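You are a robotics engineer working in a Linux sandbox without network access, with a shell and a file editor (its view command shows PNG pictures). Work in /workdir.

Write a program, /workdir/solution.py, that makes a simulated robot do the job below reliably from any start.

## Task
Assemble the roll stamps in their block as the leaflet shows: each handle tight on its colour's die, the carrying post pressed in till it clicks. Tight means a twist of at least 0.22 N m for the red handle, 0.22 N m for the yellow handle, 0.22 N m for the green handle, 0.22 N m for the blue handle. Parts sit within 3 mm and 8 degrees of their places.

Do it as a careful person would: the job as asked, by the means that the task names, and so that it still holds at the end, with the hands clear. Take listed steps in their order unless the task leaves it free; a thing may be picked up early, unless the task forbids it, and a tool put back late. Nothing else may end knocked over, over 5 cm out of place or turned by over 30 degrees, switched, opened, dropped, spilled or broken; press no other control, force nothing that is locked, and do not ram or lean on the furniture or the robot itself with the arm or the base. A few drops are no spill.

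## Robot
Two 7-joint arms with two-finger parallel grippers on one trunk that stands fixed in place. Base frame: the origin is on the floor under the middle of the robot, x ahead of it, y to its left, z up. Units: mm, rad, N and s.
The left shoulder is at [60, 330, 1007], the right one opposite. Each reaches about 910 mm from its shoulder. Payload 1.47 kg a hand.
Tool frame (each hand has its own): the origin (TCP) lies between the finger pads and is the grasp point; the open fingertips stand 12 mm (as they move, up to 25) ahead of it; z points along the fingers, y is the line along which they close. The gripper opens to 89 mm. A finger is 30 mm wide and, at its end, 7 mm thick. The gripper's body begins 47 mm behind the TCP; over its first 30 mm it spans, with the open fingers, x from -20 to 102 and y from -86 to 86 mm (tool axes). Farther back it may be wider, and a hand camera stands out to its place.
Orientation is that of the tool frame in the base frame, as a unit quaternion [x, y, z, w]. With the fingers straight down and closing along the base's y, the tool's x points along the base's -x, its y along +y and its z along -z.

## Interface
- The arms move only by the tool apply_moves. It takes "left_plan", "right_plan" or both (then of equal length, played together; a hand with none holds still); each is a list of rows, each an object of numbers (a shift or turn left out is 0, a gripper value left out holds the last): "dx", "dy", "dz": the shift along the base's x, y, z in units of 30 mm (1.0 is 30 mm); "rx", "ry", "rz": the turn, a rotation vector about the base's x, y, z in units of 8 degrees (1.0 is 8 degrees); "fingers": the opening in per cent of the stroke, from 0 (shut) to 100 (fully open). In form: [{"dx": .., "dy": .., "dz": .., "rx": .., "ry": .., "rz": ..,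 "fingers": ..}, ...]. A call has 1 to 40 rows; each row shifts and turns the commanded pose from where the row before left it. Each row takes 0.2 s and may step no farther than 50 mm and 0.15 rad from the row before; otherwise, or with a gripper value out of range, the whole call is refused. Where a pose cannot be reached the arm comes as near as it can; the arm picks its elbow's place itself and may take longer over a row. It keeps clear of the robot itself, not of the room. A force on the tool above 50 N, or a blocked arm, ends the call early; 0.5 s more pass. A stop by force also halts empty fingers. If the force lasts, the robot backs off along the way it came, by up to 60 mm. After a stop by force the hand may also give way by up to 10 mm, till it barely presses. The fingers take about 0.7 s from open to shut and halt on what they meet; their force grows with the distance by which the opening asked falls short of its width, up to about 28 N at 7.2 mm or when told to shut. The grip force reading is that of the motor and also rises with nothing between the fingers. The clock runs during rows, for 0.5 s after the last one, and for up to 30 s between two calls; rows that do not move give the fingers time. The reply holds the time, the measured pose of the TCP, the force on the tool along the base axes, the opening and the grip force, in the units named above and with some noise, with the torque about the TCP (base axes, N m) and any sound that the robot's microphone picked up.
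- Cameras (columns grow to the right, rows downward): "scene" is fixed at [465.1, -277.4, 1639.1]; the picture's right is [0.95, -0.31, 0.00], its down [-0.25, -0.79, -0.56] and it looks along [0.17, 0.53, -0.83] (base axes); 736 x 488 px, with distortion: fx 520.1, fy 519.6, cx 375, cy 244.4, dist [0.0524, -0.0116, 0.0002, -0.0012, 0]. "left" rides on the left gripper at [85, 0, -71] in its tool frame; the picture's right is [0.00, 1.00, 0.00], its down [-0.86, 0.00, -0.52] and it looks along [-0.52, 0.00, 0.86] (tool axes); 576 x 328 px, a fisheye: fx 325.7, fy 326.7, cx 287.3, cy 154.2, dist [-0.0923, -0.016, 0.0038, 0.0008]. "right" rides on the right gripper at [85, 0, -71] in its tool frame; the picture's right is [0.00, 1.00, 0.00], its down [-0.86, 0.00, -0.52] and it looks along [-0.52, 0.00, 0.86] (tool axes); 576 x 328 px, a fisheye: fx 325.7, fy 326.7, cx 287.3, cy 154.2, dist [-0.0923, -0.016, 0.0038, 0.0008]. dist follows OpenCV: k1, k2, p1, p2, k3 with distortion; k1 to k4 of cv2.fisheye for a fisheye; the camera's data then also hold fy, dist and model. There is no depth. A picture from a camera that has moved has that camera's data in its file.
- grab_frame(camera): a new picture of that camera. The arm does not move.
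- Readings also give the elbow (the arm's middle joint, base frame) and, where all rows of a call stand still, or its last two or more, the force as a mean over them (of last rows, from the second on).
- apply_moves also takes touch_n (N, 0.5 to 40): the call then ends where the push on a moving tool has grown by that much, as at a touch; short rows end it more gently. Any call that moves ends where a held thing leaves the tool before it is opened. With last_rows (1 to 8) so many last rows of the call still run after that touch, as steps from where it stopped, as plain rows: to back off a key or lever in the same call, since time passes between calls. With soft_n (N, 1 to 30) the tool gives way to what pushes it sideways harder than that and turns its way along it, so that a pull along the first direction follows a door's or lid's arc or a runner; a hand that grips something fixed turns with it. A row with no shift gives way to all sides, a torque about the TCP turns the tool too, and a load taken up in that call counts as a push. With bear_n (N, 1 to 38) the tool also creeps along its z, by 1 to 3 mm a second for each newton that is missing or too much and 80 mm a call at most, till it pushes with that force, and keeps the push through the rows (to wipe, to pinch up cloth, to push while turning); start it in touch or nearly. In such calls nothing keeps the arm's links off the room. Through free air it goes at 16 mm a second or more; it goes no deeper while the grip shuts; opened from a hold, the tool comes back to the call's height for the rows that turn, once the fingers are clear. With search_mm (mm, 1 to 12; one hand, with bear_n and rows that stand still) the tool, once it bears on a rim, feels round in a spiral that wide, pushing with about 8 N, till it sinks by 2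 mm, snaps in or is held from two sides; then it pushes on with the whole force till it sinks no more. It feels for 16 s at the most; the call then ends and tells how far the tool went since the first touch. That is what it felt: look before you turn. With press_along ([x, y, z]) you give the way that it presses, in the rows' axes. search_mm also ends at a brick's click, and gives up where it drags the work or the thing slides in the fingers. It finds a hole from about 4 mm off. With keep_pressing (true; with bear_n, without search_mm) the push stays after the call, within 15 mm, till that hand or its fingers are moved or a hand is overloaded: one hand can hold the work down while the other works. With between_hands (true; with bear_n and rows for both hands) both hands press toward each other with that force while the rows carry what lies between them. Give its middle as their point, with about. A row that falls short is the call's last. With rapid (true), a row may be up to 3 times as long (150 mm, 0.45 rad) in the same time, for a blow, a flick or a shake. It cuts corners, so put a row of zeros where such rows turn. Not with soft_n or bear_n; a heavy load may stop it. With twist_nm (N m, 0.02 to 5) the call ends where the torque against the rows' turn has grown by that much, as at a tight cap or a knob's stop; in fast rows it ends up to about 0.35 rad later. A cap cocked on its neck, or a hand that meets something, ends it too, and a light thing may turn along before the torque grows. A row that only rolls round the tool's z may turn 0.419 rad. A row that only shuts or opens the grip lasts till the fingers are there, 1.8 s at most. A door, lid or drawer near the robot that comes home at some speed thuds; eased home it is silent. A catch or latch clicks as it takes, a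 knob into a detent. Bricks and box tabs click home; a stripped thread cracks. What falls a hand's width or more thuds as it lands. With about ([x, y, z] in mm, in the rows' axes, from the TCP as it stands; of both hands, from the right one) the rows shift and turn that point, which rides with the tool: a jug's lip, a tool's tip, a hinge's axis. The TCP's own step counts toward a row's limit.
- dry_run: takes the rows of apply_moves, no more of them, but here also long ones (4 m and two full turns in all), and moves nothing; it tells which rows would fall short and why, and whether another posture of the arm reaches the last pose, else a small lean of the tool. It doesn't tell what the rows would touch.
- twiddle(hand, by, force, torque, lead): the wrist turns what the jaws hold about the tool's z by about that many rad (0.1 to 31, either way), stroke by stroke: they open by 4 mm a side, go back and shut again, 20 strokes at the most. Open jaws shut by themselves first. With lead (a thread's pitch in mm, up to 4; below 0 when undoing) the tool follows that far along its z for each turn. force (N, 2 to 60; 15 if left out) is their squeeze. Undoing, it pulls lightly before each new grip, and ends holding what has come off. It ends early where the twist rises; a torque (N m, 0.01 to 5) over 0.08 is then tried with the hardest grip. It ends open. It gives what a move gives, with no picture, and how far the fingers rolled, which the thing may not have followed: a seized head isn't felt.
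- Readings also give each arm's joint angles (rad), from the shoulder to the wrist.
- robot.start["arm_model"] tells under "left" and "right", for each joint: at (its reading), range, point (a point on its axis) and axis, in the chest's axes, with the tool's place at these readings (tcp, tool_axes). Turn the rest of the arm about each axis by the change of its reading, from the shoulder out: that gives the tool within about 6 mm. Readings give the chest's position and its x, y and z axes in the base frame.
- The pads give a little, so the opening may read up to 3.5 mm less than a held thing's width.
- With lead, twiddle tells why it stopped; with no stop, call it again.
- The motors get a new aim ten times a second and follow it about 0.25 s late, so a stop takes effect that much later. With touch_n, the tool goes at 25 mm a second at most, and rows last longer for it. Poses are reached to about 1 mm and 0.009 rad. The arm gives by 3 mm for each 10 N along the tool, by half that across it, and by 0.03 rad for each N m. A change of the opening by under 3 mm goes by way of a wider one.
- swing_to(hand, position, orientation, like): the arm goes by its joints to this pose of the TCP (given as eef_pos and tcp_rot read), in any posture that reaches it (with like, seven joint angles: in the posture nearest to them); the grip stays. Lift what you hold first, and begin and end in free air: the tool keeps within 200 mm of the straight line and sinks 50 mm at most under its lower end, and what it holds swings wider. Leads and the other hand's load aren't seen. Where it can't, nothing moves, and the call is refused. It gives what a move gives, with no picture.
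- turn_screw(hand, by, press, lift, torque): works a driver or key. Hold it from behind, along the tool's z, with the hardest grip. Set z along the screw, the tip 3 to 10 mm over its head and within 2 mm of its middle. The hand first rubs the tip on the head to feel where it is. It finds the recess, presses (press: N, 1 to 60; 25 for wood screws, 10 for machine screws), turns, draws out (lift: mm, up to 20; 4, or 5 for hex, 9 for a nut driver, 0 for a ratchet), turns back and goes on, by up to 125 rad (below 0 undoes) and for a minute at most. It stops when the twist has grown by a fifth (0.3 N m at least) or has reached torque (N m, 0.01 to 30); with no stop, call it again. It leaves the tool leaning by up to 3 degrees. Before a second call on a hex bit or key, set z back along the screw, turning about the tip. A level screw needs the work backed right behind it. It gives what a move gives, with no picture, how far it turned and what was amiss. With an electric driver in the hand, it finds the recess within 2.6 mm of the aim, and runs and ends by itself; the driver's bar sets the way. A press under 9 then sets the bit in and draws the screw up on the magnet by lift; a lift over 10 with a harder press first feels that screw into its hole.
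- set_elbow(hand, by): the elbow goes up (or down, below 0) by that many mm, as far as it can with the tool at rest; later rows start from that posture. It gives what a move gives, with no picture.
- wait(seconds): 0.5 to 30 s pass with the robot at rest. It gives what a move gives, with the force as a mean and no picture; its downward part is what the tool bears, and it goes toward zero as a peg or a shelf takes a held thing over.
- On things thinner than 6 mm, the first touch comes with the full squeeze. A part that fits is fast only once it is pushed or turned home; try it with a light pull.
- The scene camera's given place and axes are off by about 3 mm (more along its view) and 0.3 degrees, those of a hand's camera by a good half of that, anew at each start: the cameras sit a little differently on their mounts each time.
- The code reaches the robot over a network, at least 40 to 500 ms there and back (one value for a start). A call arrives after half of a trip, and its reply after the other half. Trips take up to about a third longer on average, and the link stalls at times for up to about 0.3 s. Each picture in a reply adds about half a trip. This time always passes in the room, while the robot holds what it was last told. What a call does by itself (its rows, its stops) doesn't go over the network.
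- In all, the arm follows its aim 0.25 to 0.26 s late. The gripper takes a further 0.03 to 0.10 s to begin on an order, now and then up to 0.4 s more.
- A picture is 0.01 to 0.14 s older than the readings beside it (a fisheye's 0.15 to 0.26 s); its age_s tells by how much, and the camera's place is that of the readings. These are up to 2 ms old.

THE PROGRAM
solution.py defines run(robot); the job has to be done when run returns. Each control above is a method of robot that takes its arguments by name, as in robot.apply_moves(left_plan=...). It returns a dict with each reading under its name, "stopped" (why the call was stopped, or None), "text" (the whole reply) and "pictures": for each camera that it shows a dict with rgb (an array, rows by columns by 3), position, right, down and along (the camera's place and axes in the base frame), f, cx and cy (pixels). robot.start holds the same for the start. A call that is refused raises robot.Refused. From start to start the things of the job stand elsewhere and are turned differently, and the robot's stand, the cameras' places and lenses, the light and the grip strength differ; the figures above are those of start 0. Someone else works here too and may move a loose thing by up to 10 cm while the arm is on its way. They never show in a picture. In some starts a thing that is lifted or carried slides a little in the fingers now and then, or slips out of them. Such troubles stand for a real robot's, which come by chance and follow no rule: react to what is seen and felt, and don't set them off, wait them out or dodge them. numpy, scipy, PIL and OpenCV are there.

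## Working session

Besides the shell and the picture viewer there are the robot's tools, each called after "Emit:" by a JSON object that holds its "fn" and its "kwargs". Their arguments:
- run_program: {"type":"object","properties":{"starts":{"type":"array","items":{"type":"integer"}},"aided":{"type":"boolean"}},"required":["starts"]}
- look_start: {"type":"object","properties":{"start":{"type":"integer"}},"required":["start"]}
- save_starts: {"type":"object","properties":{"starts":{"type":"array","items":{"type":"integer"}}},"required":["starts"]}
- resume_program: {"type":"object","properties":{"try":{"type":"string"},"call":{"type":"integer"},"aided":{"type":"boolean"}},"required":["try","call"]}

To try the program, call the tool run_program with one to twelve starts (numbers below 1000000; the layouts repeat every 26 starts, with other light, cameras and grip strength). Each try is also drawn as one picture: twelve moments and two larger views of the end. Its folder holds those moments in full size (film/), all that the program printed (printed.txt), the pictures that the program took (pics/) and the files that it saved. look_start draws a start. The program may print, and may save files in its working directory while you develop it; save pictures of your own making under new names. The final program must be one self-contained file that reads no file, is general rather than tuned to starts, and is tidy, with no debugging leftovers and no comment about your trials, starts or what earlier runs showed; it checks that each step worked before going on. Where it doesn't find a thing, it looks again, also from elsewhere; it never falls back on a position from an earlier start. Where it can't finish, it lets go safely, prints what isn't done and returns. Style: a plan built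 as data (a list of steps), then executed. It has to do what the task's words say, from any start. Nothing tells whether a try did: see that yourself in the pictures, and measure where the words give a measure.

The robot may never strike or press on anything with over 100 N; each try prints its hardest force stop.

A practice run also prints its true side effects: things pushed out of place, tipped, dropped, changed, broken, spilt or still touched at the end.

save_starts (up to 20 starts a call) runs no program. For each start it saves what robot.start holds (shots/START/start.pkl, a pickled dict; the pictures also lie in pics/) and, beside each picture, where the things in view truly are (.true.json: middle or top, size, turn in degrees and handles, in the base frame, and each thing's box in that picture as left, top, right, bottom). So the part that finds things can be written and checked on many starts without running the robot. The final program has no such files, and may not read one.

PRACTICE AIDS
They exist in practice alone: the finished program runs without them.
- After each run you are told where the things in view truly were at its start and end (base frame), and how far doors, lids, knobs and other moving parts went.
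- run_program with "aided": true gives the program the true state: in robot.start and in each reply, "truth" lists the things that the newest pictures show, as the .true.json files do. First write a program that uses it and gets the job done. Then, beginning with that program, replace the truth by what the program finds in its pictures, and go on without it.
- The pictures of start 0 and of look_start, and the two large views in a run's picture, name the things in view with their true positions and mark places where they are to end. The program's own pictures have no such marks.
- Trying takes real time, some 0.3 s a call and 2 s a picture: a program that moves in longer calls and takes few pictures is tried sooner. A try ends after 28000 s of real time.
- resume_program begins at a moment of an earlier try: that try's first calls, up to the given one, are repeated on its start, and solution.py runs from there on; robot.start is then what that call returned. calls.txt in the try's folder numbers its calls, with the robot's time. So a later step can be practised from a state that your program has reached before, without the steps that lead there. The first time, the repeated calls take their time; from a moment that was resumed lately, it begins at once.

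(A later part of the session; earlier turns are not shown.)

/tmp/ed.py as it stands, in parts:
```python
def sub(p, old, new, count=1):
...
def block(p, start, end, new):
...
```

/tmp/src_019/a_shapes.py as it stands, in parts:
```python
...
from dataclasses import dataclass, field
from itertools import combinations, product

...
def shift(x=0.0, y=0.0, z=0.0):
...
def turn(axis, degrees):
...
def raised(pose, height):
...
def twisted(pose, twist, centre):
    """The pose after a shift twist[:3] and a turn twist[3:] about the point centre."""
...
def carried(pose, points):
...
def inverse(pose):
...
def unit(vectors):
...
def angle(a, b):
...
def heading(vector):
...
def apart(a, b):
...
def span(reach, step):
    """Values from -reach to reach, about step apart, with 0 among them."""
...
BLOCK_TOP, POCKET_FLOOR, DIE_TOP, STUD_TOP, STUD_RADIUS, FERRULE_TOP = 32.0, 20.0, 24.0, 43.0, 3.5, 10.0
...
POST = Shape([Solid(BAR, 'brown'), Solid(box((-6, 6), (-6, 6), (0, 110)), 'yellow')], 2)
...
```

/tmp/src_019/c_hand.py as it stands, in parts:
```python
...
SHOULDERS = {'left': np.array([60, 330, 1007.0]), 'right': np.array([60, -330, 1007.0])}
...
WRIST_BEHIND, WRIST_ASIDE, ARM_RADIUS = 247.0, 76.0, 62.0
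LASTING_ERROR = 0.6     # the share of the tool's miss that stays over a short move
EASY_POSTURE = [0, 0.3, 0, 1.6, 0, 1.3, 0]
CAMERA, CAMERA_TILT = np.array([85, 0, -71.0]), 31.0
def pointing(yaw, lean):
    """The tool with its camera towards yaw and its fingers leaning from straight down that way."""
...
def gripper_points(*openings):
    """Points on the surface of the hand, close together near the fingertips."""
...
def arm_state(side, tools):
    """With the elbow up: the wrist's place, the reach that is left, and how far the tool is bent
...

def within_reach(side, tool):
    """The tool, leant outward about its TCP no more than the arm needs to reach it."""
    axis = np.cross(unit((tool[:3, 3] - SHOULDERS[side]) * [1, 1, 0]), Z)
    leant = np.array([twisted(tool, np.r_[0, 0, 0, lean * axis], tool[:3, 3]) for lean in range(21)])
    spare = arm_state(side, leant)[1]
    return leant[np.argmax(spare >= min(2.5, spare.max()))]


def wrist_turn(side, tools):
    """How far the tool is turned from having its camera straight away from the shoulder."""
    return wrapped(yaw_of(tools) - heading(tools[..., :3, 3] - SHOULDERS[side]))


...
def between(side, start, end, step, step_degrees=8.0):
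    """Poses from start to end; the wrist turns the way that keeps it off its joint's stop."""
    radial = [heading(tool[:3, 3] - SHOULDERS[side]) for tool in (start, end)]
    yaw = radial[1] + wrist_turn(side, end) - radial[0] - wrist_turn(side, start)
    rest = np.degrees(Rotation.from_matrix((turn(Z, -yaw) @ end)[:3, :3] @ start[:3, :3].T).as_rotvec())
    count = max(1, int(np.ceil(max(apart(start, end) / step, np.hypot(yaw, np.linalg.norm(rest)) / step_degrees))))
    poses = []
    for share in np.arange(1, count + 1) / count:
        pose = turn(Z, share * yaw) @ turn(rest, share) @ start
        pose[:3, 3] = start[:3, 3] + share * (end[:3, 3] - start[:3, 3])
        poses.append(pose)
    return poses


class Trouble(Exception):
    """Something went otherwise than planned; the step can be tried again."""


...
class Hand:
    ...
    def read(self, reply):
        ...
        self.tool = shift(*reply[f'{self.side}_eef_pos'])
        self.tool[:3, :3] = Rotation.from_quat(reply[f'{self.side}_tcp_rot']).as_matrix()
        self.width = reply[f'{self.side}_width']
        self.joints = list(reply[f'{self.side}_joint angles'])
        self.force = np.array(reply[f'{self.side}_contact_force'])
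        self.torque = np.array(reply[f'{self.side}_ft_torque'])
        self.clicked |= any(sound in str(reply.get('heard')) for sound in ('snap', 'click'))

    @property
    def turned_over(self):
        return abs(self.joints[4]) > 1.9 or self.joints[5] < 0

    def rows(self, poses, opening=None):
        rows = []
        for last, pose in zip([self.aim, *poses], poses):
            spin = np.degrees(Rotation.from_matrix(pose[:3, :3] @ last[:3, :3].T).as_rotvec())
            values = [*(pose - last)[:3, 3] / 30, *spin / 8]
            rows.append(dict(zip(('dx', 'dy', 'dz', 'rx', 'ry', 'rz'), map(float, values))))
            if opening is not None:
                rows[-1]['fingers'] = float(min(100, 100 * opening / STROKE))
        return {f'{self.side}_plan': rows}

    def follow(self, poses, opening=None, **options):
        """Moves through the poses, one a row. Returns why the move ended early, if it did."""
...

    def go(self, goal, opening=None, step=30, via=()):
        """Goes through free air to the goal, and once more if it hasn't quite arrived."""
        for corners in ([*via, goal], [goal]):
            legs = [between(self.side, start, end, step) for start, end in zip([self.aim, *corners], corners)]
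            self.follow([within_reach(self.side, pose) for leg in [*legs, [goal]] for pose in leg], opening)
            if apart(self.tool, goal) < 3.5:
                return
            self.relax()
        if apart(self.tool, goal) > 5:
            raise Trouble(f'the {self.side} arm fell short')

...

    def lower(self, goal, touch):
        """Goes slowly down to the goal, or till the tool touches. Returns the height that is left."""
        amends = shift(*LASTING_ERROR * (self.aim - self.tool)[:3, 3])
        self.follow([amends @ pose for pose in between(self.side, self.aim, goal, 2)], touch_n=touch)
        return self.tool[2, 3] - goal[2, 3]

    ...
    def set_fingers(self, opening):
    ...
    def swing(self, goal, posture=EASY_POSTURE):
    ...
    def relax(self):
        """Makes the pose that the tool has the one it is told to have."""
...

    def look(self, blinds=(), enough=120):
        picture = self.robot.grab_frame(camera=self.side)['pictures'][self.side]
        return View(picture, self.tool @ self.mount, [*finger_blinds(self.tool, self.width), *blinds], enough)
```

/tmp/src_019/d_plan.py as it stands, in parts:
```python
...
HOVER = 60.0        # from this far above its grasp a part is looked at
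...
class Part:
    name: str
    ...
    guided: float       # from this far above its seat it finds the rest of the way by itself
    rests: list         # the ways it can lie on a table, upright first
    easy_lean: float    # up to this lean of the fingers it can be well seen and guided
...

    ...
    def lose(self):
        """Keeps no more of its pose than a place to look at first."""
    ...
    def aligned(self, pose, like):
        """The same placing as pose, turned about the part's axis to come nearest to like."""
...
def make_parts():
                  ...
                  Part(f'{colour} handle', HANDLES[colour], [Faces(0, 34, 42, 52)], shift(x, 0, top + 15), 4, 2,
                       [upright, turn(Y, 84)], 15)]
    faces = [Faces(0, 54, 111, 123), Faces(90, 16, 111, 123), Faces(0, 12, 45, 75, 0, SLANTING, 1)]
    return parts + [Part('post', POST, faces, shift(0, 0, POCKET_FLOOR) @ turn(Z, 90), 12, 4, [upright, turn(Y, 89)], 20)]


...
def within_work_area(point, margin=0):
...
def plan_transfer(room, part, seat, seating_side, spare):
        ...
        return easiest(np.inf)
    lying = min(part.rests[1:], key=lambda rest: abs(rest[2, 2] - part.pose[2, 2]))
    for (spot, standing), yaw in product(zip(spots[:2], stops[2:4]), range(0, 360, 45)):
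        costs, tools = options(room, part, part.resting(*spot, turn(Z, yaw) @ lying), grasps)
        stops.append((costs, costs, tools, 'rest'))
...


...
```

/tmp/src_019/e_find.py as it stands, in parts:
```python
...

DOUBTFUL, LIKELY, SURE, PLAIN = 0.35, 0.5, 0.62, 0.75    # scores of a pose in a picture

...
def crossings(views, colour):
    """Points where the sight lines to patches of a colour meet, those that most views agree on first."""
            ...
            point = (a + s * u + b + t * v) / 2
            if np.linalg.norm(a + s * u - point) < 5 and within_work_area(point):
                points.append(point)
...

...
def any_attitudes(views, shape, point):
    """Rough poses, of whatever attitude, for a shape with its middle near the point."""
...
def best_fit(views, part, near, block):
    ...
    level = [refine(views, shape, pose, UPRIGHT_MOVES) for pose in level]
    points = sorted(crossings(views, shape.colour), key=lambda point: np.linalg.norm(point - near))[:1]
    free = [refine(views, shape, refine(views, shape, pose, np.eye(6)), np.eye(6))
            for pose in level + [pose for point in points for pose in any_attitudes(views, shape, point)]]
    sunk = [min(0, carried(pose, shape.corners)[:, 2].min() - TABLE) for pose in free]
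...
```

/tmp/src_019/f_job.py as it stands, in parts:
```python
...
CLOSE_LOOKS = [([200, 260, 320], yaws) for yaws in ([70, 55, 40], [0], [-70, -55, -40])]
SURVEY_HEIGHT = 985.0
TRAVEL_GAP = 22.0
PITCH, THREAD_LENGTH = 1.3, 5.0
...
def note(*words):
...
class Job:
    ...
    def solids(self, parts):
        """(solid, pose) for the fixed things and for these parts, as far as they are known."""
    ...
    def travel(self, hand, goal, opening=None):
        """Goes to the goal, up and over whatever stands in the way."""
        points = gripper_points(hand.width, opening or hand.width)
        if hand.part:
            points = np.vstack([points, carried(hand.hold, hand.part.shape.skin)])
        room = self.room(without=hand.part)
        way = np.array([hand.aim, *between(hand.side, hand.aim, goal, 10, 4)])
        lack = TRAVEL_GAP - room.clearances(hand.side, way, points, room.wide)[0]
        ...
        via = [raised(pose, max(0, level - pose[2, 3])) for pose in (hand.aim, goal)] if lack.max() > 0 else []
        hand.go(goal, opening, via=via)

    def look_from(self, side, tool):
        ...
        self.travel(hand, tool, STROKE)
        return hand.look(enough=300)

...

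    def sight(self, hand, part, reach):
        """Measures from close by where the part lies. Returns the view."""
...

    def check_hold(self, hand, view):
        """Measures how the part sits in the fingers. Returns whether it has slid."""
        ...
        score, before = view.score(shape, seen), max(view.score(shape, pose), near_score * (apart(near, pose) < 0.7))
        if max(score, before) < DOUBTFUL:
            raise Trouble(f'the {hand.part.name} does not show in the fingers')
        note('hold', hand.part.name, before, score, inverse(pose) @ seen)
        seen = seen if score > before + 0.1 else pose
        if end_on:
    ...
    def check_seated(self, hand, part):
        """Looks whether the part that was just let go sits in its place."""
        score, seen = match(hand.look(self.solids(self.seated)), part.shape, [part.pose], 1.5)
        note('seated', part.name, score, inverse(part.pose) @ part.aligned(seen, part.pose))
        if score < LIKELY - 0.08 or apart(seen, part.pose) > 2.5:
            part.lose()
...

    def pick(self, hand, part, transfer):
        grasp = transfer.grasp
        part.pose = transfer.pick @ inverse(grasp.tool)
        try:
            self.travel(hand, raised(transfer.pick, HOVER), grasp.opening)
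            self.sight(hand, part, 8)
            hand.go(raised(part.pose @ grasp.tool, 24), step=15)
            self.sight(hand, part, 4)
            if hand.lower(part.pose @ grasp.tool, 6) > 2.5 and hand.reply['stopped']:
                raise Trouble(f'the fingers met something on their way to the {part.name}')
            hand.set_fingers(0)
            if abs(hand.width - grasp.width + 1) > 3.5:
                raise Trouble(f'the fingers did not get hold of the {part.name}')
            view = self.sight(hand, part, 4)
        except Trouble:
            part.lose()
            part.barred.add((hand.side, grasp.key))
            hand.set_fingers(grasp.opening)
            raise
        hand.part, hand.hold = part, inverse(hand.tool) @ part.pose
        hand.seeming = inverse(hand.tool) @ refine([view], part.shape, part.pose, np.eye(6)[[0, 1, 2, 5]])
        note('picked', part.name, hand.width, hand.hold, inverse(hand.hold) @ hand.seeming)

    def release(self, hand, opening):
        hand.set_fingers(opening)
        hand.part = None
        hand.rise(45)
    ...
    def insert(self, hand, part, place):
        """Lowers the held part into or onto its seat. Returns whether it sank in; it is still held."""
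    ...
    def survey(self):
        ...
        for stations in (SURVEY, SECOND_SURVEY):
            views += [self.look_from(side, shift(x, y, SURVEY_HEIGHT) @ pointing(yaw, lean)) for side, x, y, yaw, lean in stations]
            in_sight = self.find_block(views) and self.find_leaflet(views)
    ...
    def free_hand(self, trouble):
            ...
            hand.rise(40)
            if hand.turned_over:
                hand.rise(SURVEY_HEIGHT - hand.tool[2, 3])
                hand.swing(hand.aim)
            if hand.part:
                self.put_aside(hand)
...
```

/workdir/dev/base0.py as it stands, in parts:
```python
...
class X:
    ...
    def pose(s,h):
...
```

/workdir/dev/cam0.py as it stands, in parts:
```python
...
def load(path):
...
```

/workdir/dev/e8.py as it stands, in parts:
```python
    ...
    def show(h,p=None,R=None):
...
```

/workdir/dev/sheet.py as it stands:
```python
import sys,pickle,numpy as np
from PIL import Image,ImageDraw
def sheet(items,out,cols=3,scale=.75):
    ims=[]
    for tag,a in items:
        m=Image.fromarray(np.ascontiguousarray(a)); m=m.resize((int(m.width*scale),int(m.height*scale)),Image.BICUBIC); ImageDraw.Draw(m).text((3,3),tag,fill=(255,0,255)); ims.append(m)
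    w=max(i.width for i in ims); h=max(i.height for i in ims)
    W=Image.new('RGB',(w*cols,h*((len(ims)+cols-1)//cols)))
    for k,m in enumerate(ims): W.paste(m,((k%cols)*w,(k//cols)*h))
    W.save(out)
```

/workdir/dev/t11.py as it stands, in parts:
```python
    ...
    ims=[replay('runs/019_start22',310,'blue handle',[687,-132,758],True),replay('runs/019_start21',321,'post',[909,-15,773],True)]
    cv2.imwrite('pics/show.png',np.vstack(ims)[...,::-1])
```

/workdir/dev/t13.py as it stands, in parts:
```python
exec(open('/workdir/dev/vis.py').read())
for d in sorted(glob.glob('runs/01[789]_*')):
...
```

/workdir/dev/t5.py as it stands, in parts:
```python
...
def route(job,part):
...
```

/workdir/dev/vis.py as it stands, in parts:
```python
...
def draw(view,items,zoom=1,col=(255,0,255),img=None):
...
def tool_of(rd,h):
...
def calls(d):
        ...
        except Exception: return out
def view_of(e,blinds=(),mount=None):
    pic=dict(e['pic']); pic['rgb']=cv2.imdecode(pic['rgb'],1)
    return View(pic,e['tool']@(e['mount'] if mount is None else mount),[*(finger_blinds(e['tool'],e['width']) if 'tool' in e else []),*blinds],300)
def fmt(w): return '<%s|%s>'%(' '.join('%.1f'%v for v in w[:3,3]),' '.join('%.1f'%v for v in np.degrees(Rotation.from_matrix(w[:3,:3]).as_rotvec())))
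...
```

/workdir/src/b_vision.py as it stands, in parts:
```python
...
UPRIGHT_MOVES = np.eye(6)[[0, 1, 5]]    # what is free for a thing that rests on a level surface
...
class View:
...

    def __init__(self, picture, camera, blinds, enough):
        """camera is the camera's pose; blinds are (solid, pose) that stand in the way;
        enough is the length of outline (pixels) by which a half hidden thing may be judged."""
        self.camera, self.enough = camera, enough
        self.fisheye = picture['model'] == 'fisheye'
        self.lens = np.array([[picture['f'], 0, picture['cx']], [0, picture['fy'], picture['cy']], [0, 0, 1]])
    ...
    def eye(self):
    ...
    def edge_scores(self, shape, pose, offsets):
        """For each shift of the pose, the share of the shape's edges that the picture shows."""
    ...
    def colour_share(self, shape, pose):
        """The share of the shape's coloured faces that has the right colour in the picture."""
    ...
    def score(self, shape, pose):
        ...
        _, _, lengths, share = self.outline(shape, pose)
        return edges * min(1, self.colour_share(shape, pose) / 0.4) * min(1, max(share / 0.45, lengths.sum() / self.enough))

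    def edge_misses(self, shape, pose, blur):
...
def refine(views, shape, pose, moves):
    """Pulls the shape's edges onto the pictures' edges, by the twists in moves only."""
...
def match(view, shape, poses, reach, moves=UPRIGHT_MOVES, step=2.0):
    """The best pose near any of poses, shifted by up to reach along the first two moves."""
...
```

```bash
cd /workdir; cat > /tmp/e1.py <<'E'
import sys; sys.path.insert(0,'/workdir/dev')
from ed import *
block('c_hand.py','def within_reach','def wrist_turn','''def within_reach(side, tool):
    """The tool, leant in or out about its TCP no more than the arm needs to get there."""
    axis = np.cross(unit((tool[:3, 3] - SHOULDERS[side]) * [1, 1, 0]), Z)
    leant = np.array([twisted(tool, np.r_[0, 0, 0, lean * axis], tool[:3, 3]) for lean in sorted(range(-30, 21), key=abs)])
    _, spare, bend = arm_state(side, leant)
    return leant[(np.maximum(0, 2.5 - spare) + 20 * np.maximum(0, LEAST_BEND - bend)).argmin()]


''')
sub('c_hand.py','LASTING_ERROR = 0.6 ','LEAST_BEND = 0.12\nLASTING_ERROR = 0.6 ')
sub('c_hand.py','np.hypot(yaw, np.linalg.norm(rest)) / step_degrees','np.linalg.norm(rest + yaw * Z) / step_degrees')
sub('c_hand.py','''class Trouble(Exception):''','''def route(side, corners, step, step_degrees=8.0):
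    """Poses from the first corner over the others to the last, leant where the arm needs it."""
    straight = [pose for start, end in pairwise(corners) for pose in between(side, start, end, step, step_degrees)]
    leant = [corners[0], *(within_reach(side, pose) for pose in straight[:-1]), corners[-1]]
    return [pose for start, end in pairwise(leant) for pose in between(side, start, end, step + 1, step_degrees + 0.3)]


class Trouble(Exception):''')
block('c_hand.py','    def go(self','    def lower','''    def approach(self, corners, opening=None, step=30):
        """Goes through free air over the corners. Returns whether it came to the last one."""
        self.follow([*route(self.side, [self.aim, *corners], step), corners[-1]], opening)
        if apart(self.tool, corners[-1]) < 3.5:
            return True
        self.relax()
        return False

    def go(self, goal, opening=None, step=30, via=()):
        """Goes to the goal, and once more if it hasn't quite arrived."""
        arrived = self.approach([*via, goal], opening, step) or self.approach([goal], opening, step)
        if not arrived and apart(self.tool, goal) > 5:
            raise Trouble(f'the {self.side} arm fell short')

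    def rise(self, height):
        """Goes straight up, as far as the arm's reach allows."""
        poses = [within_reach(self.side, raised(self.aim, step)) for step in np.linspace(0, height, 10)]
        self.approach([self.aim, *(pose for pose in poses if arm_state(self.side, pose)[1] > 1)][-1:], step=15)

    def right_wrist(self):
        """Lifts the hand and swings the arm back into its usual posture, if the wrist has turned over."""
        if abs(self.joints[4]) > 1.6 or self.joints[5] < 0:
            self.rise(max(0, FREE_HEIGHT - self.tool[2, 3]))
            self.swing(within_reach(self.side, self.tool))

''')
block('c_hand.py','    @property\n    def turned_over','    def rows','')
sub('c_hand.py','EASY_POSTURE =','FREE_HEIGHT = 985.0\nEASY_POSTURE =')
sub('a_shapes.py','combinations, product','combinations, pairwise, product')
sub('f_job.py','SURVEY_HEIGHT = 985.0\n','')
sub('f_job.py','shift(x, y, SURVEY_HEIGHT)','shift(x, y, FREE_HEIGHT)')
sub('f_job.py','''            if hand.turned_over:
                hand.rise(SURVEY_HEIGHT - hand.tool[2, 3])
                hand.swing(hand.aim)
''','')
sub('f_job.py','''        points = gripper_points(hand.width, opening or hand.width)
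''','''        hand.right_wrist()
        points = gripper_points(hand.width, opening or hand.width)
''')
sub('f_job.py','*between(hand.side, hand.aim, goal, 10, 4)','*route(hand.side, [hand.aim, goal], 10, 4)')
sub('f_job.py','''        hand.go(goal, opening, via=via)
''','''        hand.go(goal, opening, via=via)
''')
E
python3 /tmp/e1.py; python3 --version; grep -n "sys.version\|python" runs/019_start18/*.txt | head -3
```

```text
Python 3.13.15
```

```bash
cd /workdir; cat > dev/t13.py <<'E'
exec(open('/workdir/dev/vis.py').read())
rows=[]
for d in sorted(glob.glob('runs/01[789]_*')):
    for n,name,kw,rep,e in calls(d):
        if name=='apply_moves':
            h='left' if 'left_plan' in kw else 'right'
            j=rep[h+'_joint angles']; _,sp,b=arm_state(h,tool_of(rep,h)); rows.append((b,np.sin(j[5])*np.cos(j[4]),j[4],j[5],sp))
r=np.array(rows)
for lo,hi in[(-1,0),(0,.05),(.05,.13),(.13,.2),(.2,.3),(.3,.5)]:
    k=r[(r[:,0]>lo)&(r[:,0]<=hi)]
    if len(k): print(lo,hi,len(k),np.percentile(k[:,1]-k[:,0],[0,5,50,95,100]).round(2),'j5',abs(k[:,2]).max())
E
python3 dev/t13.py; python3 dev/rep.py runs/019_start20 236 250
```

```text
-1 0 31 [-0.04 -0.02  0.01  0.05  0.06] j5 0.812
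0 0.05 13 [-0.01 -0.01  0.02  0.03  0.03] j5 0.539
0.05 0.13 35 [-0.04 -0.04  0.01  0.03  0.05] j5 1.454
0.13 0.2 106 [-0.15 -0.    0.02  0.28  0.33] j5 1.555
0.2 0.3 707 [-0.21 -0.    0.    0.27  0.45] j5 1.55
0.3 0.5 1122 [-0.3  -0.03 -0.    0.1   0.6 ] j5 1.759
237 apply l 4 {} [709.7 485.6 800. ] yaw92 lean35 sp11 b0.84 w61 [-0.33  1.18 -0.25  0.76  0.78  1.54  1.  ] [-0.6, -0.5, -0.5] 
239 apply l 13 {'touch_n': 6} [708.7 484.4 774.9] yaw92 lean35 sp12 b0.84 w61 [-0.33  1.21 -0.24  0.78  0.78  1.5   0.97] [-0.2, -0.2, -0.7] 
240 apply l 1 {} [708.7 484.4 775. ] yaw92 lean35 sp12 b0.84 w45 [-0.33  1.21 -0.24  0.78  0.78  1.5   0.97] [-0.3, -0.2, 0.3] 
242 apply l 30 {} [576.1 272.2 797.2] yaw-89 lean55 sp170 b0.49 w45 [-0.65  0.68  0.48  1.91  0.77  1.02 -2.35] [-0.5, 0.5, -1.6] 
243 apply l 3 {} [575.3 271.  782.3] yaw-89 lean54 sp169 b0.47 w45 [-0.64  0.71  0.48  1.91  0.77  1.   -2.36] [-0.5, 0.5, -0.3] 
245 swing l 0 {} [575.3 271.  782.4] yaw-89 lean54 sp169 b0.47 w45 [-0.64  0.71  0.48  1.91  0.77  1.   -2.36] [0.0, 0.7, -1.4] 
246 apply l 4 {} [574.8 271.1 821.1] yaw-89 lean55 sp174 b0.50 w45 [-0.66  0.62  0.5   1.92  0.77  1.05 -2.32] [0.3, -0.1, -1.4] 
247 apply l 22 {} [610.3 316.9 820.2] yaw70 lean54 sp180 b0.35 w45 [ 0.18  1.12  0.43  1.28  1.76 -1.44 -0.78] [-0.2, 0.8, -1.0] 
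248 apply l 31 {'touch_n': 2.5} [612.7 317.3 768.2] yaw70 lean54 sp171 b0.31 w45 [ 0.21  1.24  0.4   1.21  1.73 -1.4  -0.74] [0.0, -0.3, 0.3] 
249 apply l 1 {} [612.7 317.3 768.1] yaw70 lean54 sp171 b0.31 w61 [ 0.21  1.24  0.4   1.21  1.73 -1.4  -0.74] [0.2, 0.3, 0.6] 
250 apply l 4 {} [611.1 319.1 814. ] yaw70 lean54 sp179 b0.35 w61 [ 0.19  1.13  0.42  1.28  1.76 -1.43 -0.77] [-0.2, -0.5, -0.8] 
```

```bash
cd /workdir; cat > /tmp/e2.py <<'E'
import sys; sys.path.insert(0,'/workdir/dev')
from ed import *
sub('c_hand.py','def within_reach(side, tool):','def within_reach(side, tool, least_bend=0.12):')
sub('c_hand.py','np.maximum(0, LEAST_BEND - bend)','np.maximum(0, least_bend - bend)')
sub('c_hand.py','LEAST_BEND = 0.12\n','')
sub('c_hand.py','for pose in straight[:-1]), corners[-1]]','for pose in straight[:-1]), within_reach(side, corners[-1], 0)]')
sub('c_hand.py','''        self.follow([*route(self.side, [self.aim, *corners], step), corners[-1]], opening)
''','''        poses = route(self.side, [self.aim, *corners], step)
        self.follow([*poses, poses[-1]], opening)
''')
sub('c_hand.py','abs(self.joints[4]) > 1.6','abs(self.joints[4]) > 1.9')
E
python3 /tmp/e2.py; cat > dev/t14.py <<'E'
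exec(open('/workdir/dev/vis.py').read())
rng=np.random.default_rng(0); worst=[0,0]; t0=time.time(); lens=[]; bends=[]
def rnd():
    while True:
        p=shift(rng.uniform(520,950),rng.uniform(-150,580),rng.uniform(760,1000)); T=p@pointing(heading(p[:3,3]-SHOULDERS['left'])+rng.uniform(-160,160),rng.uniform(-60,75))@turn(X,rng.normal(0,12))
        _,s,b=arm_state('left',T)
        if s>3 and b>.13: return T
for k in range(300):
    a,b=rnd(),rnd(); P=route('left',[a,b],30); lens.append(len(P)/len(between('left',a,b,30)))
    for p,q in pairwise([a,*P]):
        worst=np.maximum(worst,[apart(p,q),Rotation.from_matrix(q[:3,:3]@p[:3,:3].T).magnitude()])
    _,s,bb=arm_state('left',np.array(P)); bends.append((bb.min(),s.min(),abs(wrist_turn('left',np.array(P))).max()))
print(worst,np.percentile(lens,[50,90,100]),np.percentile(bends,[0,2,10,100],axis=0).round(2),time.time()-t0)
E
python3 dev/t14.py
```

```text
[29.97174338  0.14473976] [1.     1.1205 1.5   ] [[  0.09 -91.8   17.06]
 [  0.12   2.33  35.46]
 [  0.12   3.16  56.87]
 [  0.95 226.23 158.79]] 17.772040843963623
```

```bash
cd /workdir; sed -i 's/sorted(range(-30, 21), key=abs)/sorted(range(-30, 41), key=abs)/' src/c_hand.py; python3 dev/t14.py; cat > dev/t15.py <<'E'
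exec(open('/workdir/dev/vis.py').read())
import re
# collects every sight() picture with belief and truth
P={p.name:p for p in make_parts()}; out=[]
for d in sorted(glob.glob('runs/01[789]_*')):
    pics=[(n,rep,e) for n,name,kw,rep,e in calls(d) if name=='grab_frame']
    for l in open(d+'/log.txt'):
        m=re.match(r'(\d+) \S+ p(\d+) sight (.*?) (\d\.\d+) <',l)
        if not m: continue
        n,rep,e=pics[int(m[2])-1]; name=m[3]; pose=e['parts'][name][0]; sc=float(m[4])
        mid=carried(pose,P[name].shape.corners[:,2].max()/2*Z)
        T=[t for t in rep.get('truth',[]) if 'centre' in t and name.split()[-1] in t['name'] and ('ferrule' in name or 'post' in name or name.split()[0] in t['name'])]
        t=min(T,key=lambda t:np.linalg.norm(t['centre']-mid)) if T else None
        if sc<0.62 or pose[2,2]<.95 or t is None or np.linalg.norm(t['centre']-mid)>4:
            out.append(dict(run=d[5:],p=int(m[2]),name=name,pose=pose,score=sc,e=e,truth=t))
pickle.dump(out,open('/tmp/sights.pkl','wb')); print(len(out))
E
python3 dev/t15.py
```

```text
[29.97174338  0.14473976] [1.     1.1205 1.5   ] [[  0.09  -5.35  17.06]
 [  0.12   2.6   35.46]
 [  0.12   3.19  56.87]
 [  0.95 226.23 158.79]] 19.616759061813354
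208
```

```bash
cd /workdir; cat > /tmp/e3.py <<'E'
import sys; sys.path.insert(0,'/workdir/dev')
from ed import *
sub('b_vision.py','''    def __init__(self, picture, camera, blinds, enough):
        """camera is the camera's pose; blinds are (solid, pose) that stand in the way;
        enough is the length of outline (pixels) by which a half hidden thing may be judged."""
        self.camera, self.enough = camera, enough
''','''    def __init__(self, picture, camera, blinds, close):
        """camera is the camera's pose; blinds are (solid, pose) that stand in the way. A close view
        may show only a piece of a thing, and glare may wash out its colour."""
        self.camera, self.close = camera, close
''')
sub('b_vision.py','''        return edges * min(1, self.colour_share(shape, pose) / 0.4) * min(1, max(share / 0.45, lengths.sum() / self.enough))
''','''        coloured = np.clip(self.colour_share(shape, pose) / 0.4, 0.7 * self.close, 1)
        shown = max(share / 0.45, lengths.sum() / (120 if self.close else 300))
        return edges * coloured * min(1, shown)
''')
sub('c_hand.py','def look(self, blinds=(), enough=120):','def look(self, blinds=(), close=True):')
sub('c_hand.py','*blinds], enough)','*blinds], close)')
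sub('f_job.py','hand.look(enough=300)','hand.look(close=False)')
E
python3 /tmp/e3.py; sed -i 's/,\*blinds\],300)/,*blinds],close)/; s/def view_of(e,blinds=(),mount=None)/def view_of(e,blinds=(),mount=None,close=False)/' dev/vis.py
cat > dev/t16.py <<'E'
exec(open('/workdir/dev/vis.py').read())
P={p.name:p for p in make_parts()}; S=pickle.load(open('/tmp/sights.pkl','rb')); res=[]
for s in S:
    e=s['e']; v=view_of(e,close=True); part=P[s['name']]; part.pose=s['pose']; t=s['truth']
    w=[f.width for f in part.faces]; shut=min(abs(e['width']+1-x) for x in w)<3.5 and np.linalg.norm(e['tool'][:3,3]-part.middle)<(70 if 'post' in s['name'] else 22)
    moves=UPRIGHT_MOVES
    if shut and not part.upright:
        R=e['tool'][:3,:3].T; moves=np.array([np.r_[R[0],0,0,0],np.r_[R[2],0,0,0],np.r_[0,0,0,R[1]],np.r_[R[1],0,0,0],np.r_[0,0,0,0,0,1]])
    poses=[twisted(part.pose,y*moves[2],part.middle) for y in span(6 if part.upright else 12,6)]
    sc,seen=match(v,part.shape,poses,4 if shut else 8,moves)
    c=lambda p:carried(p,part.shape.corners[:,2].max()/2*Z)
    d0,d1=[(np.linalg.norm(t['centre']-c(p)) if t else 99) for p in(part.pose,seen)]
    s.update(seen=seen,new=sc); res.append(s)
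    if min(sc,s['score'])<.56 or d1>4: print(s['run'],s['p'],s['name'],'shut' if shut else '','tilt%d>%d'%(angle(part.pose[:3,2],Z),angle(seen[:3,2],Z)),t and t.get('tilt'),'old%.2f new%.2f'%(s['score'],sc),'err %.1f>%.1f'%(d0,d1))
pickle.dump(res,open('/tmp/sights2.pkl','wb'))
E
python3 dev/t16.py
```

```text
017_start0 64 red handle  tilt0>0 0 old0.00 new0.08 err 90.3>84.9
017_start10 91 post  tilt0>0 0 old0.77 new0.77 err 6.1>6.4
017_start10 92 post  tilt0>0 0 old0.74 new0.74 err 6.4>6.6
017_start10 93 post shut tilt0>0 1 old0.69 new0.69 err 6.2>6.3
017_start10 95 post  tilt0>0 79 old0.12 new0.24 err 63.7>70.3
017_start16 64 yellow handle  tilt0>0 0 old0.00 new0.12 err 76.2>81.0
017_start17 37 green die  tilt0>0 0 old0.38 new0.74 err 1.0>1.4
017_start2 13 red die  tilt0>0 0 old0.00 new0.06 err 99.2>99.3
017_start2 89 post  tilt0>0 0 old0.53 new0.53 err 2.2>1.7
017_start2 91 post shut tilt0>0 1 old0.55 new0.55 err 0.8>1.0
017_start24 82 post  tilt0>0 0 old0.52 new0.52 err 0.4>0.3
017_start25 100 post  tilt0>0 0 old0.92 new0.92 err 6.4>6.8
017_start25 101 post  tilt0>0 0 old0.89 new0.89 err 6.8>6.9
017_start25 102 post shut tilt0>0 1 old0.80 new0.80 err 6.7>7.3
017_start7 28 blue die  tilt0>0 0 old0.00 new0.07 err 77.0>72.7
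017_start7 89 post  tilt0>0 0 old0.63 new0.63 err 4.4>4.3
017_start7 90 post  tilt0>0 0 old0.57 new0.57 err 4.3>5.0
017_start7 91 post shut tilt0>0 1 old0.66 new0.66 err 4.6>4.6
018_start12 13 red die  tilt0>0 0 old0.00 new0.07 err 95.1>105.9
018_start15 85 post  tilt0>0 0 old0.83 new0.83 err 4.0>4.2
018_start15 86 post  tilt0>0 0 old0.83 new0.83 err 4.2>4.3
018_start15 87 post shut tilt0>0 0 old0.73 new0.73 err 4.3>4.6
018_start4 113 post  tilt0>0 166 old0.00 new0.20 err 813.7>811.1
019_start18 266 post shut tilt89>77 89 old0.72 new0.83 err 0.8>10.2
019_start19 31 yellow die  tilt0>0 0 old0.00 new0.10 err 56.6>53.5
019_start19 162 blue ferrule  tilt0>0 0 old0.49 new0.49 err 0.8>0.9
019_start19 163 blue ferrule  tilt0>0 0 old0.16 new0.25 err 0.9>1.5
019_start19 174 blue ferrule  tilt0>0 0 old0.54 new0.54 err 1.1>1.2
019_start19 175 blue ferrule  tilt0>0 0 old0.31 new0.31 err 1.2>1.7
019_start19 334 post  tilt0>0 0 old0.77 new0.77 err 6.0>6.4
019_start19 335 post  tilt0>0 0 old0.70 new0.70 err 6.4>6.5
019_start19 336 post shut tilt0>0 1 old0.70 new0.70 err 6.5>6.6
019_start20 28 red die  tilt90>90 81 old0.49 new0.49 err 3.1>2.8
019_start20 29 red die  tilt90>90 80 old0.45 new0.45 err 2.8>3.1
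019_start20 42 red die  tilt90>90 80 old0.52 new0.52 err 3.0>2.9
019_start20 43 red die  tilt90>90 80 old0.49 new0.49 err 2.9>4.3
019_start20 44 red die shut tilt90>96 80 old0.35 new0.39 err 4.7>8.0
019_start20 57 red die  tilt90>90 80 old0.56 new0.56 err 2.8>2.4
019_start20 58 red die  tilt90>90 80 old0.53 new0.52 err 2.4>2.8
019_start20 59 red die shut tilt90>77 81 old0.48 new0.60 err 2.8>6.2
019_start20 62 red die  tilt90>90 90 old0.63 new0.63 err 3.5>4.3
019_start20 63 red die  tilt90>90 90 old0.71 new0.71 err 4.3>4.3
019_start20 64 red die  tilt90>90 90 old0.57 new0.57 err 4.3>4.2
019_start21 39 red die  tilt136>136 137 old0.46 new0.68 err 8.2>2.8
019_start21 51 red die shut tilt136>124 137 old0.55 new0.70 err 3.7>7.8
019_start21 55 red die shut tilt136>136 137 old0.28 new0.44 err 2.6>4.5
019_start21 66 red die  tilt136>136 137 old0.40 new0.47 err 3.5>4.3
019_start21 76 red die  tilt136>136 137 old0.72 new0.72 err 3.4>4.1
019_start21 82 red die shut tilt136>137 137 old0.24 new0.45 err 3.0>5.1
019_start21 210 yellow handle  tilt0>0 0 old0.00 new0.05 err 54.9>58.4
019_start22 33 red die  tilt136>136 137 old0.67 new0.67 err 2.4>4.0
019_start22 34 red die  tilt136>136 137 old0.24 new0.30 err 4.4>12.6
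019_start22 49 red die  tilt136>136 137 old0.26 new0.25 err 2.2>11.8
019_start22 64 red die  tilt136>136 137 old0.22 new0.26 err 8.5>4.3
019_start22 79 red die  tilt136>136 137 old0.67 new0.65 err 4.5>4.8
019_start22 156 red ferrule  tilt0>0 0 old0.41 new0.41 err 0.6>0.9
019_start22 166 red ferrule  tilt0>0 0 old0.52 new0.52 err 0.8>0.8
019_start22 167 red ferrule  tilt0>0 0 old0.20 new0.24 err 0.8>0.6
019_start22 177 red ferrule  tilt0>0 0 old0.42 new0.42 err 0.5>0.8
019_start22 434 post  tilt0>0 0 old0.73 new0.73 err 6.0>6.6
019_start22 435 post  tilt0>0 0 old0.66 new0.66 err 6.6>6.7
019_start22 436 post shut tilt0>0 0 old0.50 new0.50 err 6.7>7.5
019_start23 13 red die  tilt0>0 0 old0.70 new0.70 err 4.3>4.1
019_start23 14 red die  tilt0>0 0 old0.69 new0.69 err 4.1>4.1
019_start23 15 red die  tilt0>0 0 old0.65 new0.65 err 4.1>4.7
019_start23 31 red die shut tilt136>137 137 old0.52 new0.62 err 2.9>5.2
019_start23 175 red ferrule  tilt0>0 0 old0.52 new0.52 err 1.1>0.7
019_start23 176 red ferrule  tilt0>0 0 old0.33 new0.33 err 0.7>1.3
019_start23 186 red ferrule  tilt0>0 0 old0.49 new0.49 err 0.9>0.8
019_start23 187 red ferrule  tilt0>0 0 old0.18 new0.20 err 0.8>1.1
019_start23 270 yellow handle shut tilt0>0 0 old0.55 new0.55 err 1.9>2.5
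```

```bash
cd /workdir; cat > dev/t17.py <<'E'
exec(open('/workdir/dev/vis.py').read())
P={p.name:p for p in make_parts()}; S={(s['run'],s['p']):s for s in pickle.load(open('/tmp/sights2.pkl','rb'))}
ims=[]
for a in sys.argv[1:]:
    r,p=a.split(':'); s=S[('019_start'+r,int(p))]; v=view_of(s['e'],close=True); sh=P[s['name']].shape
    im=draw(v,[(sh,s['seen'])]); cv2.putText(im,a+' %.2f e%.2f c%.2f'%(s['new'],v.edge_scores(sh,s['seen'],np.zeros((1,3)))[0],v.colour_share(sh,s['seen'])),(3,14),0,.5,(255,0,255)); ims.append(im)
while len(ims)%3: ims.append(ims[0]*0)
cv2.imwrite('pics/show.png',np.vstack([np.hstack(ims[i:i+3]) for i in range(0,len(ims),3)])[...,::-1])
E
python3 dev/t17.py 19:162 19:163 22:156 22:166 22:167 23:187 22:34 22:49 22:64
```

```text
(no output)
```

View /workdir/pics/show.png

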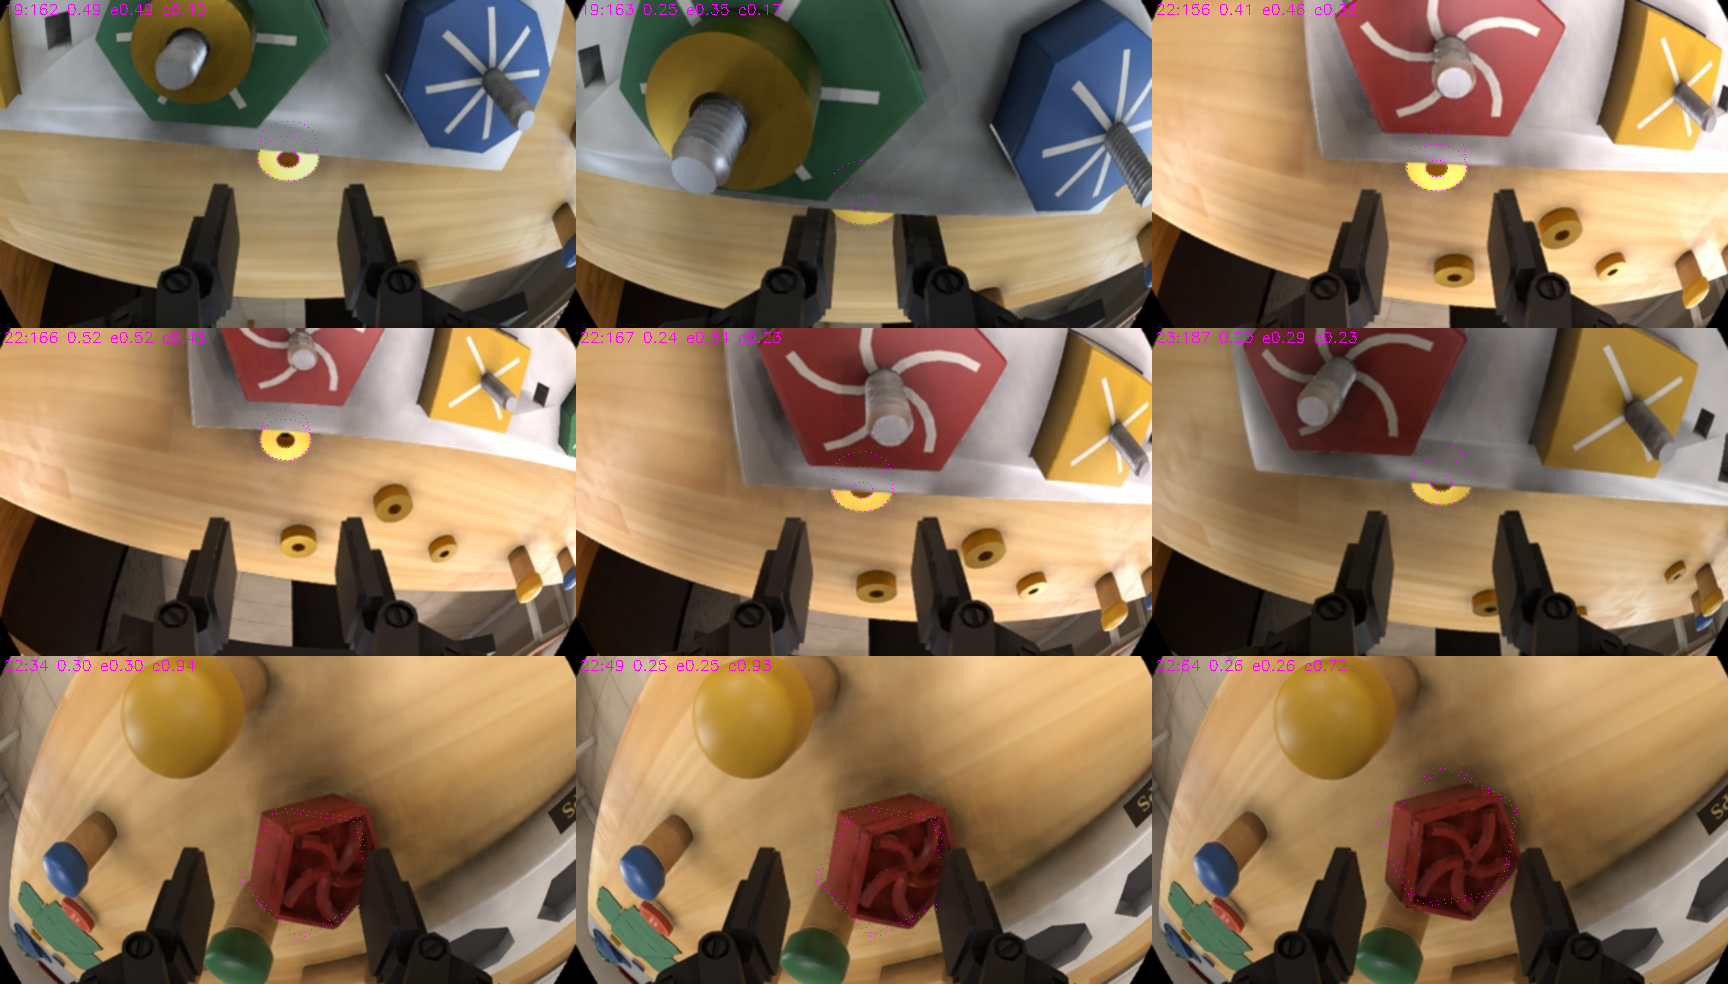

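```bash
cd /workdir; cat > /tmp/e4.py <<'E'
import sys; sys.path.insert(0,'/workdir/dev')
from ed import *
block('f_job.py','    def sight(self','    def check_hold','''    def close_look(self, hand, part):
        """A view from where the hand is, in which all but this part stands in the way."""
        return hand.look(self.solids(other for other in self.parts.values() if other is not part))

    def sight(self, view, part, reach):
        """Measures from close by where the part lies. Returns whether it shows."""
        poses = [twisted(part.pose, np.r_[0, 0, 0, 0, 0, yaw], part.middle) for yaw in span(6 if part.upright else 12, 6)]
        score, seen = match(view, part.shape, poses, reach if part.upright else 8)
        note('sight', part.name, score, inverse(part.pose) @ part.aligned(seen, part.pose))
        if score > SHOWS:
            part.pose = part.aligned(seen, part.pose)
        return score > SHOWS

''')
sub('e_find.py','DOUBTFUL, LIKELY, SURE, PLAIN = 0.35, 0.5, 0.62, 0.75    #','DOUBTFUL, SHOWS, LIKELY, SURE, PLAIN = 0.35, 0.42, 0.5, 0.62, 0.75    #')
sub('f_job.py','''        score, seen = match(hand.look(self.solids(self.seated)), part.shape, [part.pose], 1.5)
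''','''        score, seen = match(self.close_look(hand, part), part.shape, [part.pose], 1.5)
''')
sub('f_job.py','if score < LIKELY - 0.08 or','if score < SHOWS or')
block('f_job.py','    def pick(self','    def release','''    def pick(self, hand, part, transfer):
        """Comes down on the part, looking twice on the way, grips it and measures how it is held."""
        grasp = transfer.grasp
        part.pose = transfer.pick @ inverse(grasp.tool)
        try:
            self.travel(hand, raised(transfer.pick, HOVER), grasp.opening)
            if not self.sight(self.close_look(hand, part), part, 8):
                raise Trouble(f'the {part.name} is not where it was seen')
            hand.go(raised(part.pose @ grasp.tool, 24), step=15)
            self.sight(self.close_look(hand, part), part, 4)
            if hand.lower(part.pose @ grasp.tool, 6) > 2.5 and hand.reply['stopped']:
                raise Trouble(f'the fingers met something on their way to the {part.name}')
            hand.set_fingers(0)
            if abs(hand.width - grasp.width + 1) > 3.5:
                raise Trouble(f'the fingers did not get hold of the {part.name}')
        except Trouble:
            part.lose()
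            part.barred.add((hand.side, grasp.key))
            hand.set_fingers(grasp.opening)
            raise
        view = self.close_look(hand, part)
        seeming = refine([view], part.shape, part.pose, np.eye(6)[[0, 1, 2, 5]]) if self.sight(view, part, 4) else part.pose
        hand.part, hand.hold, hand.seeming = part, inverse(hand.tool) @ part.pose, inverse(hand.tool) @ seeming
        note('picked', part.name, hand.width, hand.hold, inverse(hand.hold) @ hand.seeming)

''')
sub('f_job.py','''        if max(score, before) < DOUBTFUL:
            raise Trouble(f'the {hand.part.name} does not show in the fingers')
''','''        if max(score, before) < DOUBTFUL and hand.part.upright:
            raise Trouble(f'the {hand.part.name} does not show in the fingers')
''')
sub('f_job.py','seen = seen if score > before + 0.1 else pose','seen = seen if score > max(before + 0.1, DOUBTFUL) else pose')
sub('d_plan.py','[upright, turn(Y, 84)], 15)]','[upright, turn(Y, 84), turn(Y, 152)], 15)]')
sub('d_plan.py','''    return parts + [Part('post', POST, faces, shift(0, 0, POCKET_FLOOR) @ turn(Z, 90), 12, 4, [upright, turn(Y, 89)], 20)]''',
'''    return parts + [Part('post', POST, faces, shift(0, 0, POCKET_FLOOR) @ turn(Z, 90), 12, 4,
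                         [upright, turn(Y, 89), turn(X, 79.2)], 20)]''')
sub('d_plan.py','''    lying = min(part.rests[1:], key=lambda rest: abs(rest[2, 2] - part.pose[2, 2]))
''','')
sub('d_plan.py','turn(Z, yaw) @ lying','turn(Z, yaw) @ part.rests[1]')
sub('d_plan.py','# the ways it can lie on a table, upright first','# the ways it can lie on a table: upright, on its side, and others')
sub('e_find.py','np.linalg.norm(a + s * u - point) < 5 and within_work_area(point)','np.linalg.norm(a + s * u - point) < 8 and within_work_area(point + 8 * Z)')
sub('e_find.py','''    points = sorted(crossings(views, shape.colour), key=lambda point: np.linalg.norm(point - near))[:1]
''','''    point = min(crossings(views, shape.colour), key=lambda point: np.linalg.norm(point - near), default=near)
''')
sub('e_find.py','level + [pose for point in points for pose in any_attitudes(views, shape, point)]]','level + any_attitudes(views, shape, point)]')
E
python3 /tmp/e4.py; python3 dev/t11.py
```

```text
019_start22 310 blue handle score0.80 tilt152 true152 err1.1 8s
[]
019_start21 321 post score0.76 tilt79 true79 err0.5 36s
[[779. -52. 851.]
 [908. -17. 777.]
 [954. -42. 800.]
 [860. -43. 735.]]
```

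View /workdir/pics/show.png

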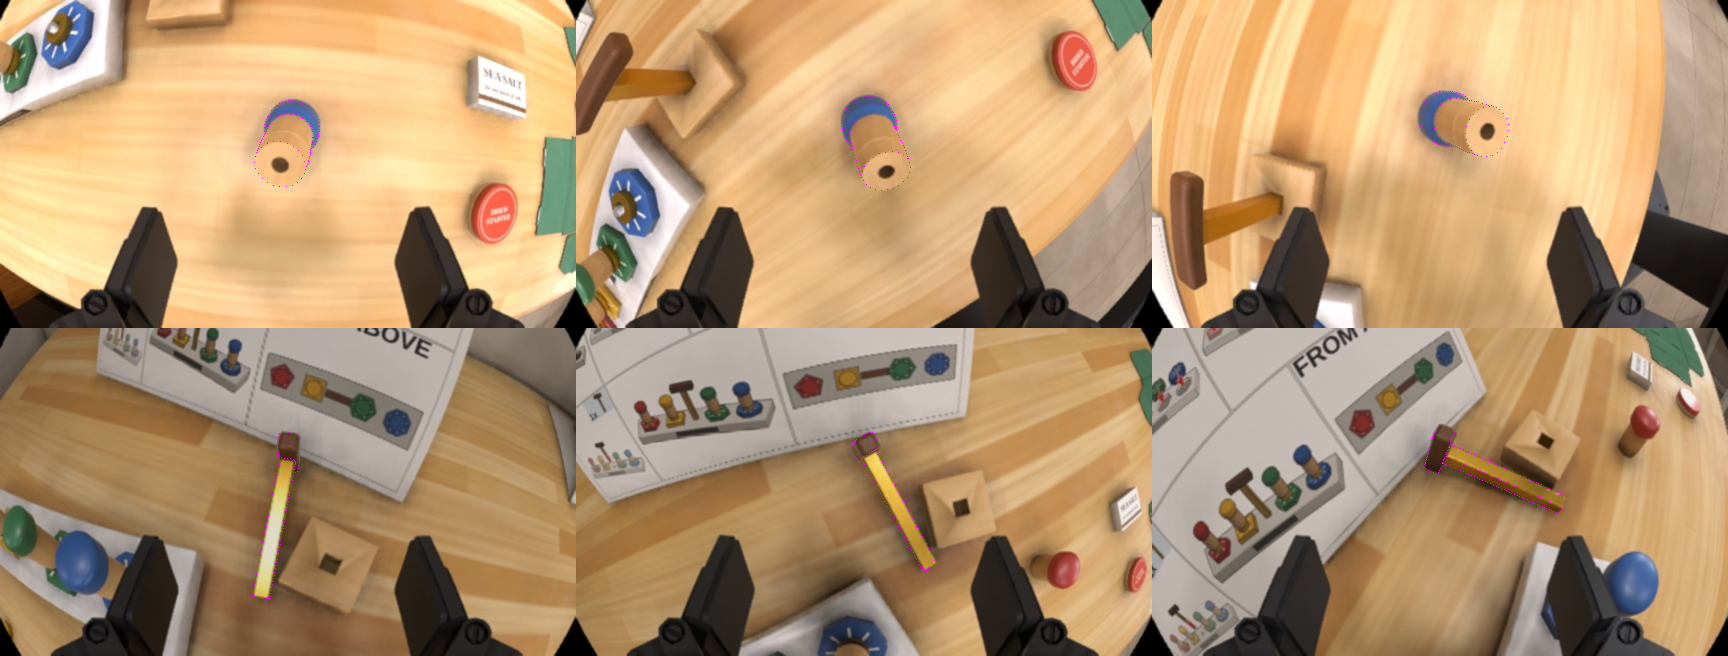

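```bash
cd /workdir; export OMP_NUM_THREADS=1; (timeout 560 python3 dev/t8.py 1 7 die2,handle2,post2 > /tmp/a.txt 2>&1 &) ; timeout 560 python3 dev/t8.py 2 6 die1,handle1,ferrule1,post1 > /tmp/b.txt 2>&1; sleep 5; cat /tmp/a.txt /tmp/b.txt
```

```text
die2 12 g [809. 466.] ax-179 gap89 DL25(-135,0)>DL15(-68,57)>DL15(68,-57)>DL15(-68,57)>DL15(68,-57)>DL15(-68,57)>DL15(68,-57)>DL15(-68,57)>LOOP 82s
die2 1 y [665. 449.] ax134 gap43 L-90t45>L0 6s
die2 11 b [648. 317.] ax3 gap14 L130r90>L45r>L10 13s
die2 8 b [573. 441.] ax79 gap109 L100t45>L15 8s
die2 16 y [595. 477.] ax11 gap40 L110t45>L0 5s
die2 12 r [709. 418.] ax-25 gap29 L110t45>L5 12s
die2 14 y [624. 582.] ax137 gap51 L-80t45>L5 5s
handle2 19 y [595.  73.] ax-85 gap74 L130r84>L45r>L10 14s
handle2 4 g [809. -24.] ax164 gap48 L-120r84>R60r>L10 13s
handle2 5 g [663.  15.] ax112 gap16 R150r84>R45r>L10 14s
handle2 23 g [704.   6.] ax106 gap21 R140r84>L-50r>L15 12s
handle2 23 b [687. -59.] ax106 gap74 L-120r84>R-35r>L15 11s
handle2 16 b [650. -75.] ax83 gap99 L120r84>R-35r>L20 11s
handle2 2 b [640.  18.] ax-172 gap29 L-120r84>R-40r>L15 12s
die1 21 y [599. 332.] ax172 gap24 L-80t45>L0 6s
die1 25 r [735. 407.] ax-35 gap48 L90t45>L0 14s
die1 19 y [623. 440.] ax-129 gap50 L-70t45>L0 6s
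die1 22 b [579. 326.] ax-85 gap23 L-30r>L15 5s
die1 0 y [561. 549.] ax70 gap148 L55r>L0 3s
die1 6 y [712. 487.] ax-87 gap110 L-30r>L0 4s
handle1 22 r [ 700. -119.] ax102 gap39 R60r>L15 6s
handle1 17 b [ 609. -117.] ax-34 gap116 R55r>L15 6s
handle1 24 b [725. -11.] ax31 gap12 L150r84>L60r>L15 13s
handle1 2 y [675. 155.] ax-63 gap18 DL15(-67,116)>L45r>L10 10s
handle1 19 g [694. -26.] ax73 gap43 L-50r>L10 6s
handle1 11 y [658.  58.] ax-20 gap12 L70r>L10 5s
ferrule1 16 r [656. 238.] ax86 gap18 L-130r90>L-60t55>L0 20s
ferrule1 22 r [566. 241.] ax-94 gap31 L70t55>L0 11s
ferrule1 9 b [617.  78.] ax-125 gap27 L-35t55>L5 12s
ferrule1 1 b [610.  57.] ax-31 gap45 L100t55>L10 11s
ferrule1 5 g [668.  66.] ax-91 gap12 DL15(-34,-28)>L70t55>L0 17s
ferrule1 16 r [568. 248.] ax65 gap16 L70t55>L0 11s
post1 24 p [808. 205.] ax156 gap22 L-55r>L10 4s
post1 20 p [830.  17.] ax108 gap22 DR45(-7,-44)>DR45(-135,0)>L-55r>L15 15s
post1 20 p [ 858. -130.] ax-121 gap25 R-35r>L15 4s
post1 24 p [861.  19.] ax-78 gap36 NONE 10s
post1 10 p [690. 180.] ax-4 gap12 L100r89>L70r>L15 9s
post1 18 p [857. -88.] ax162 gap6 DR45(-23,-132)>R-55r>L15 11s
```

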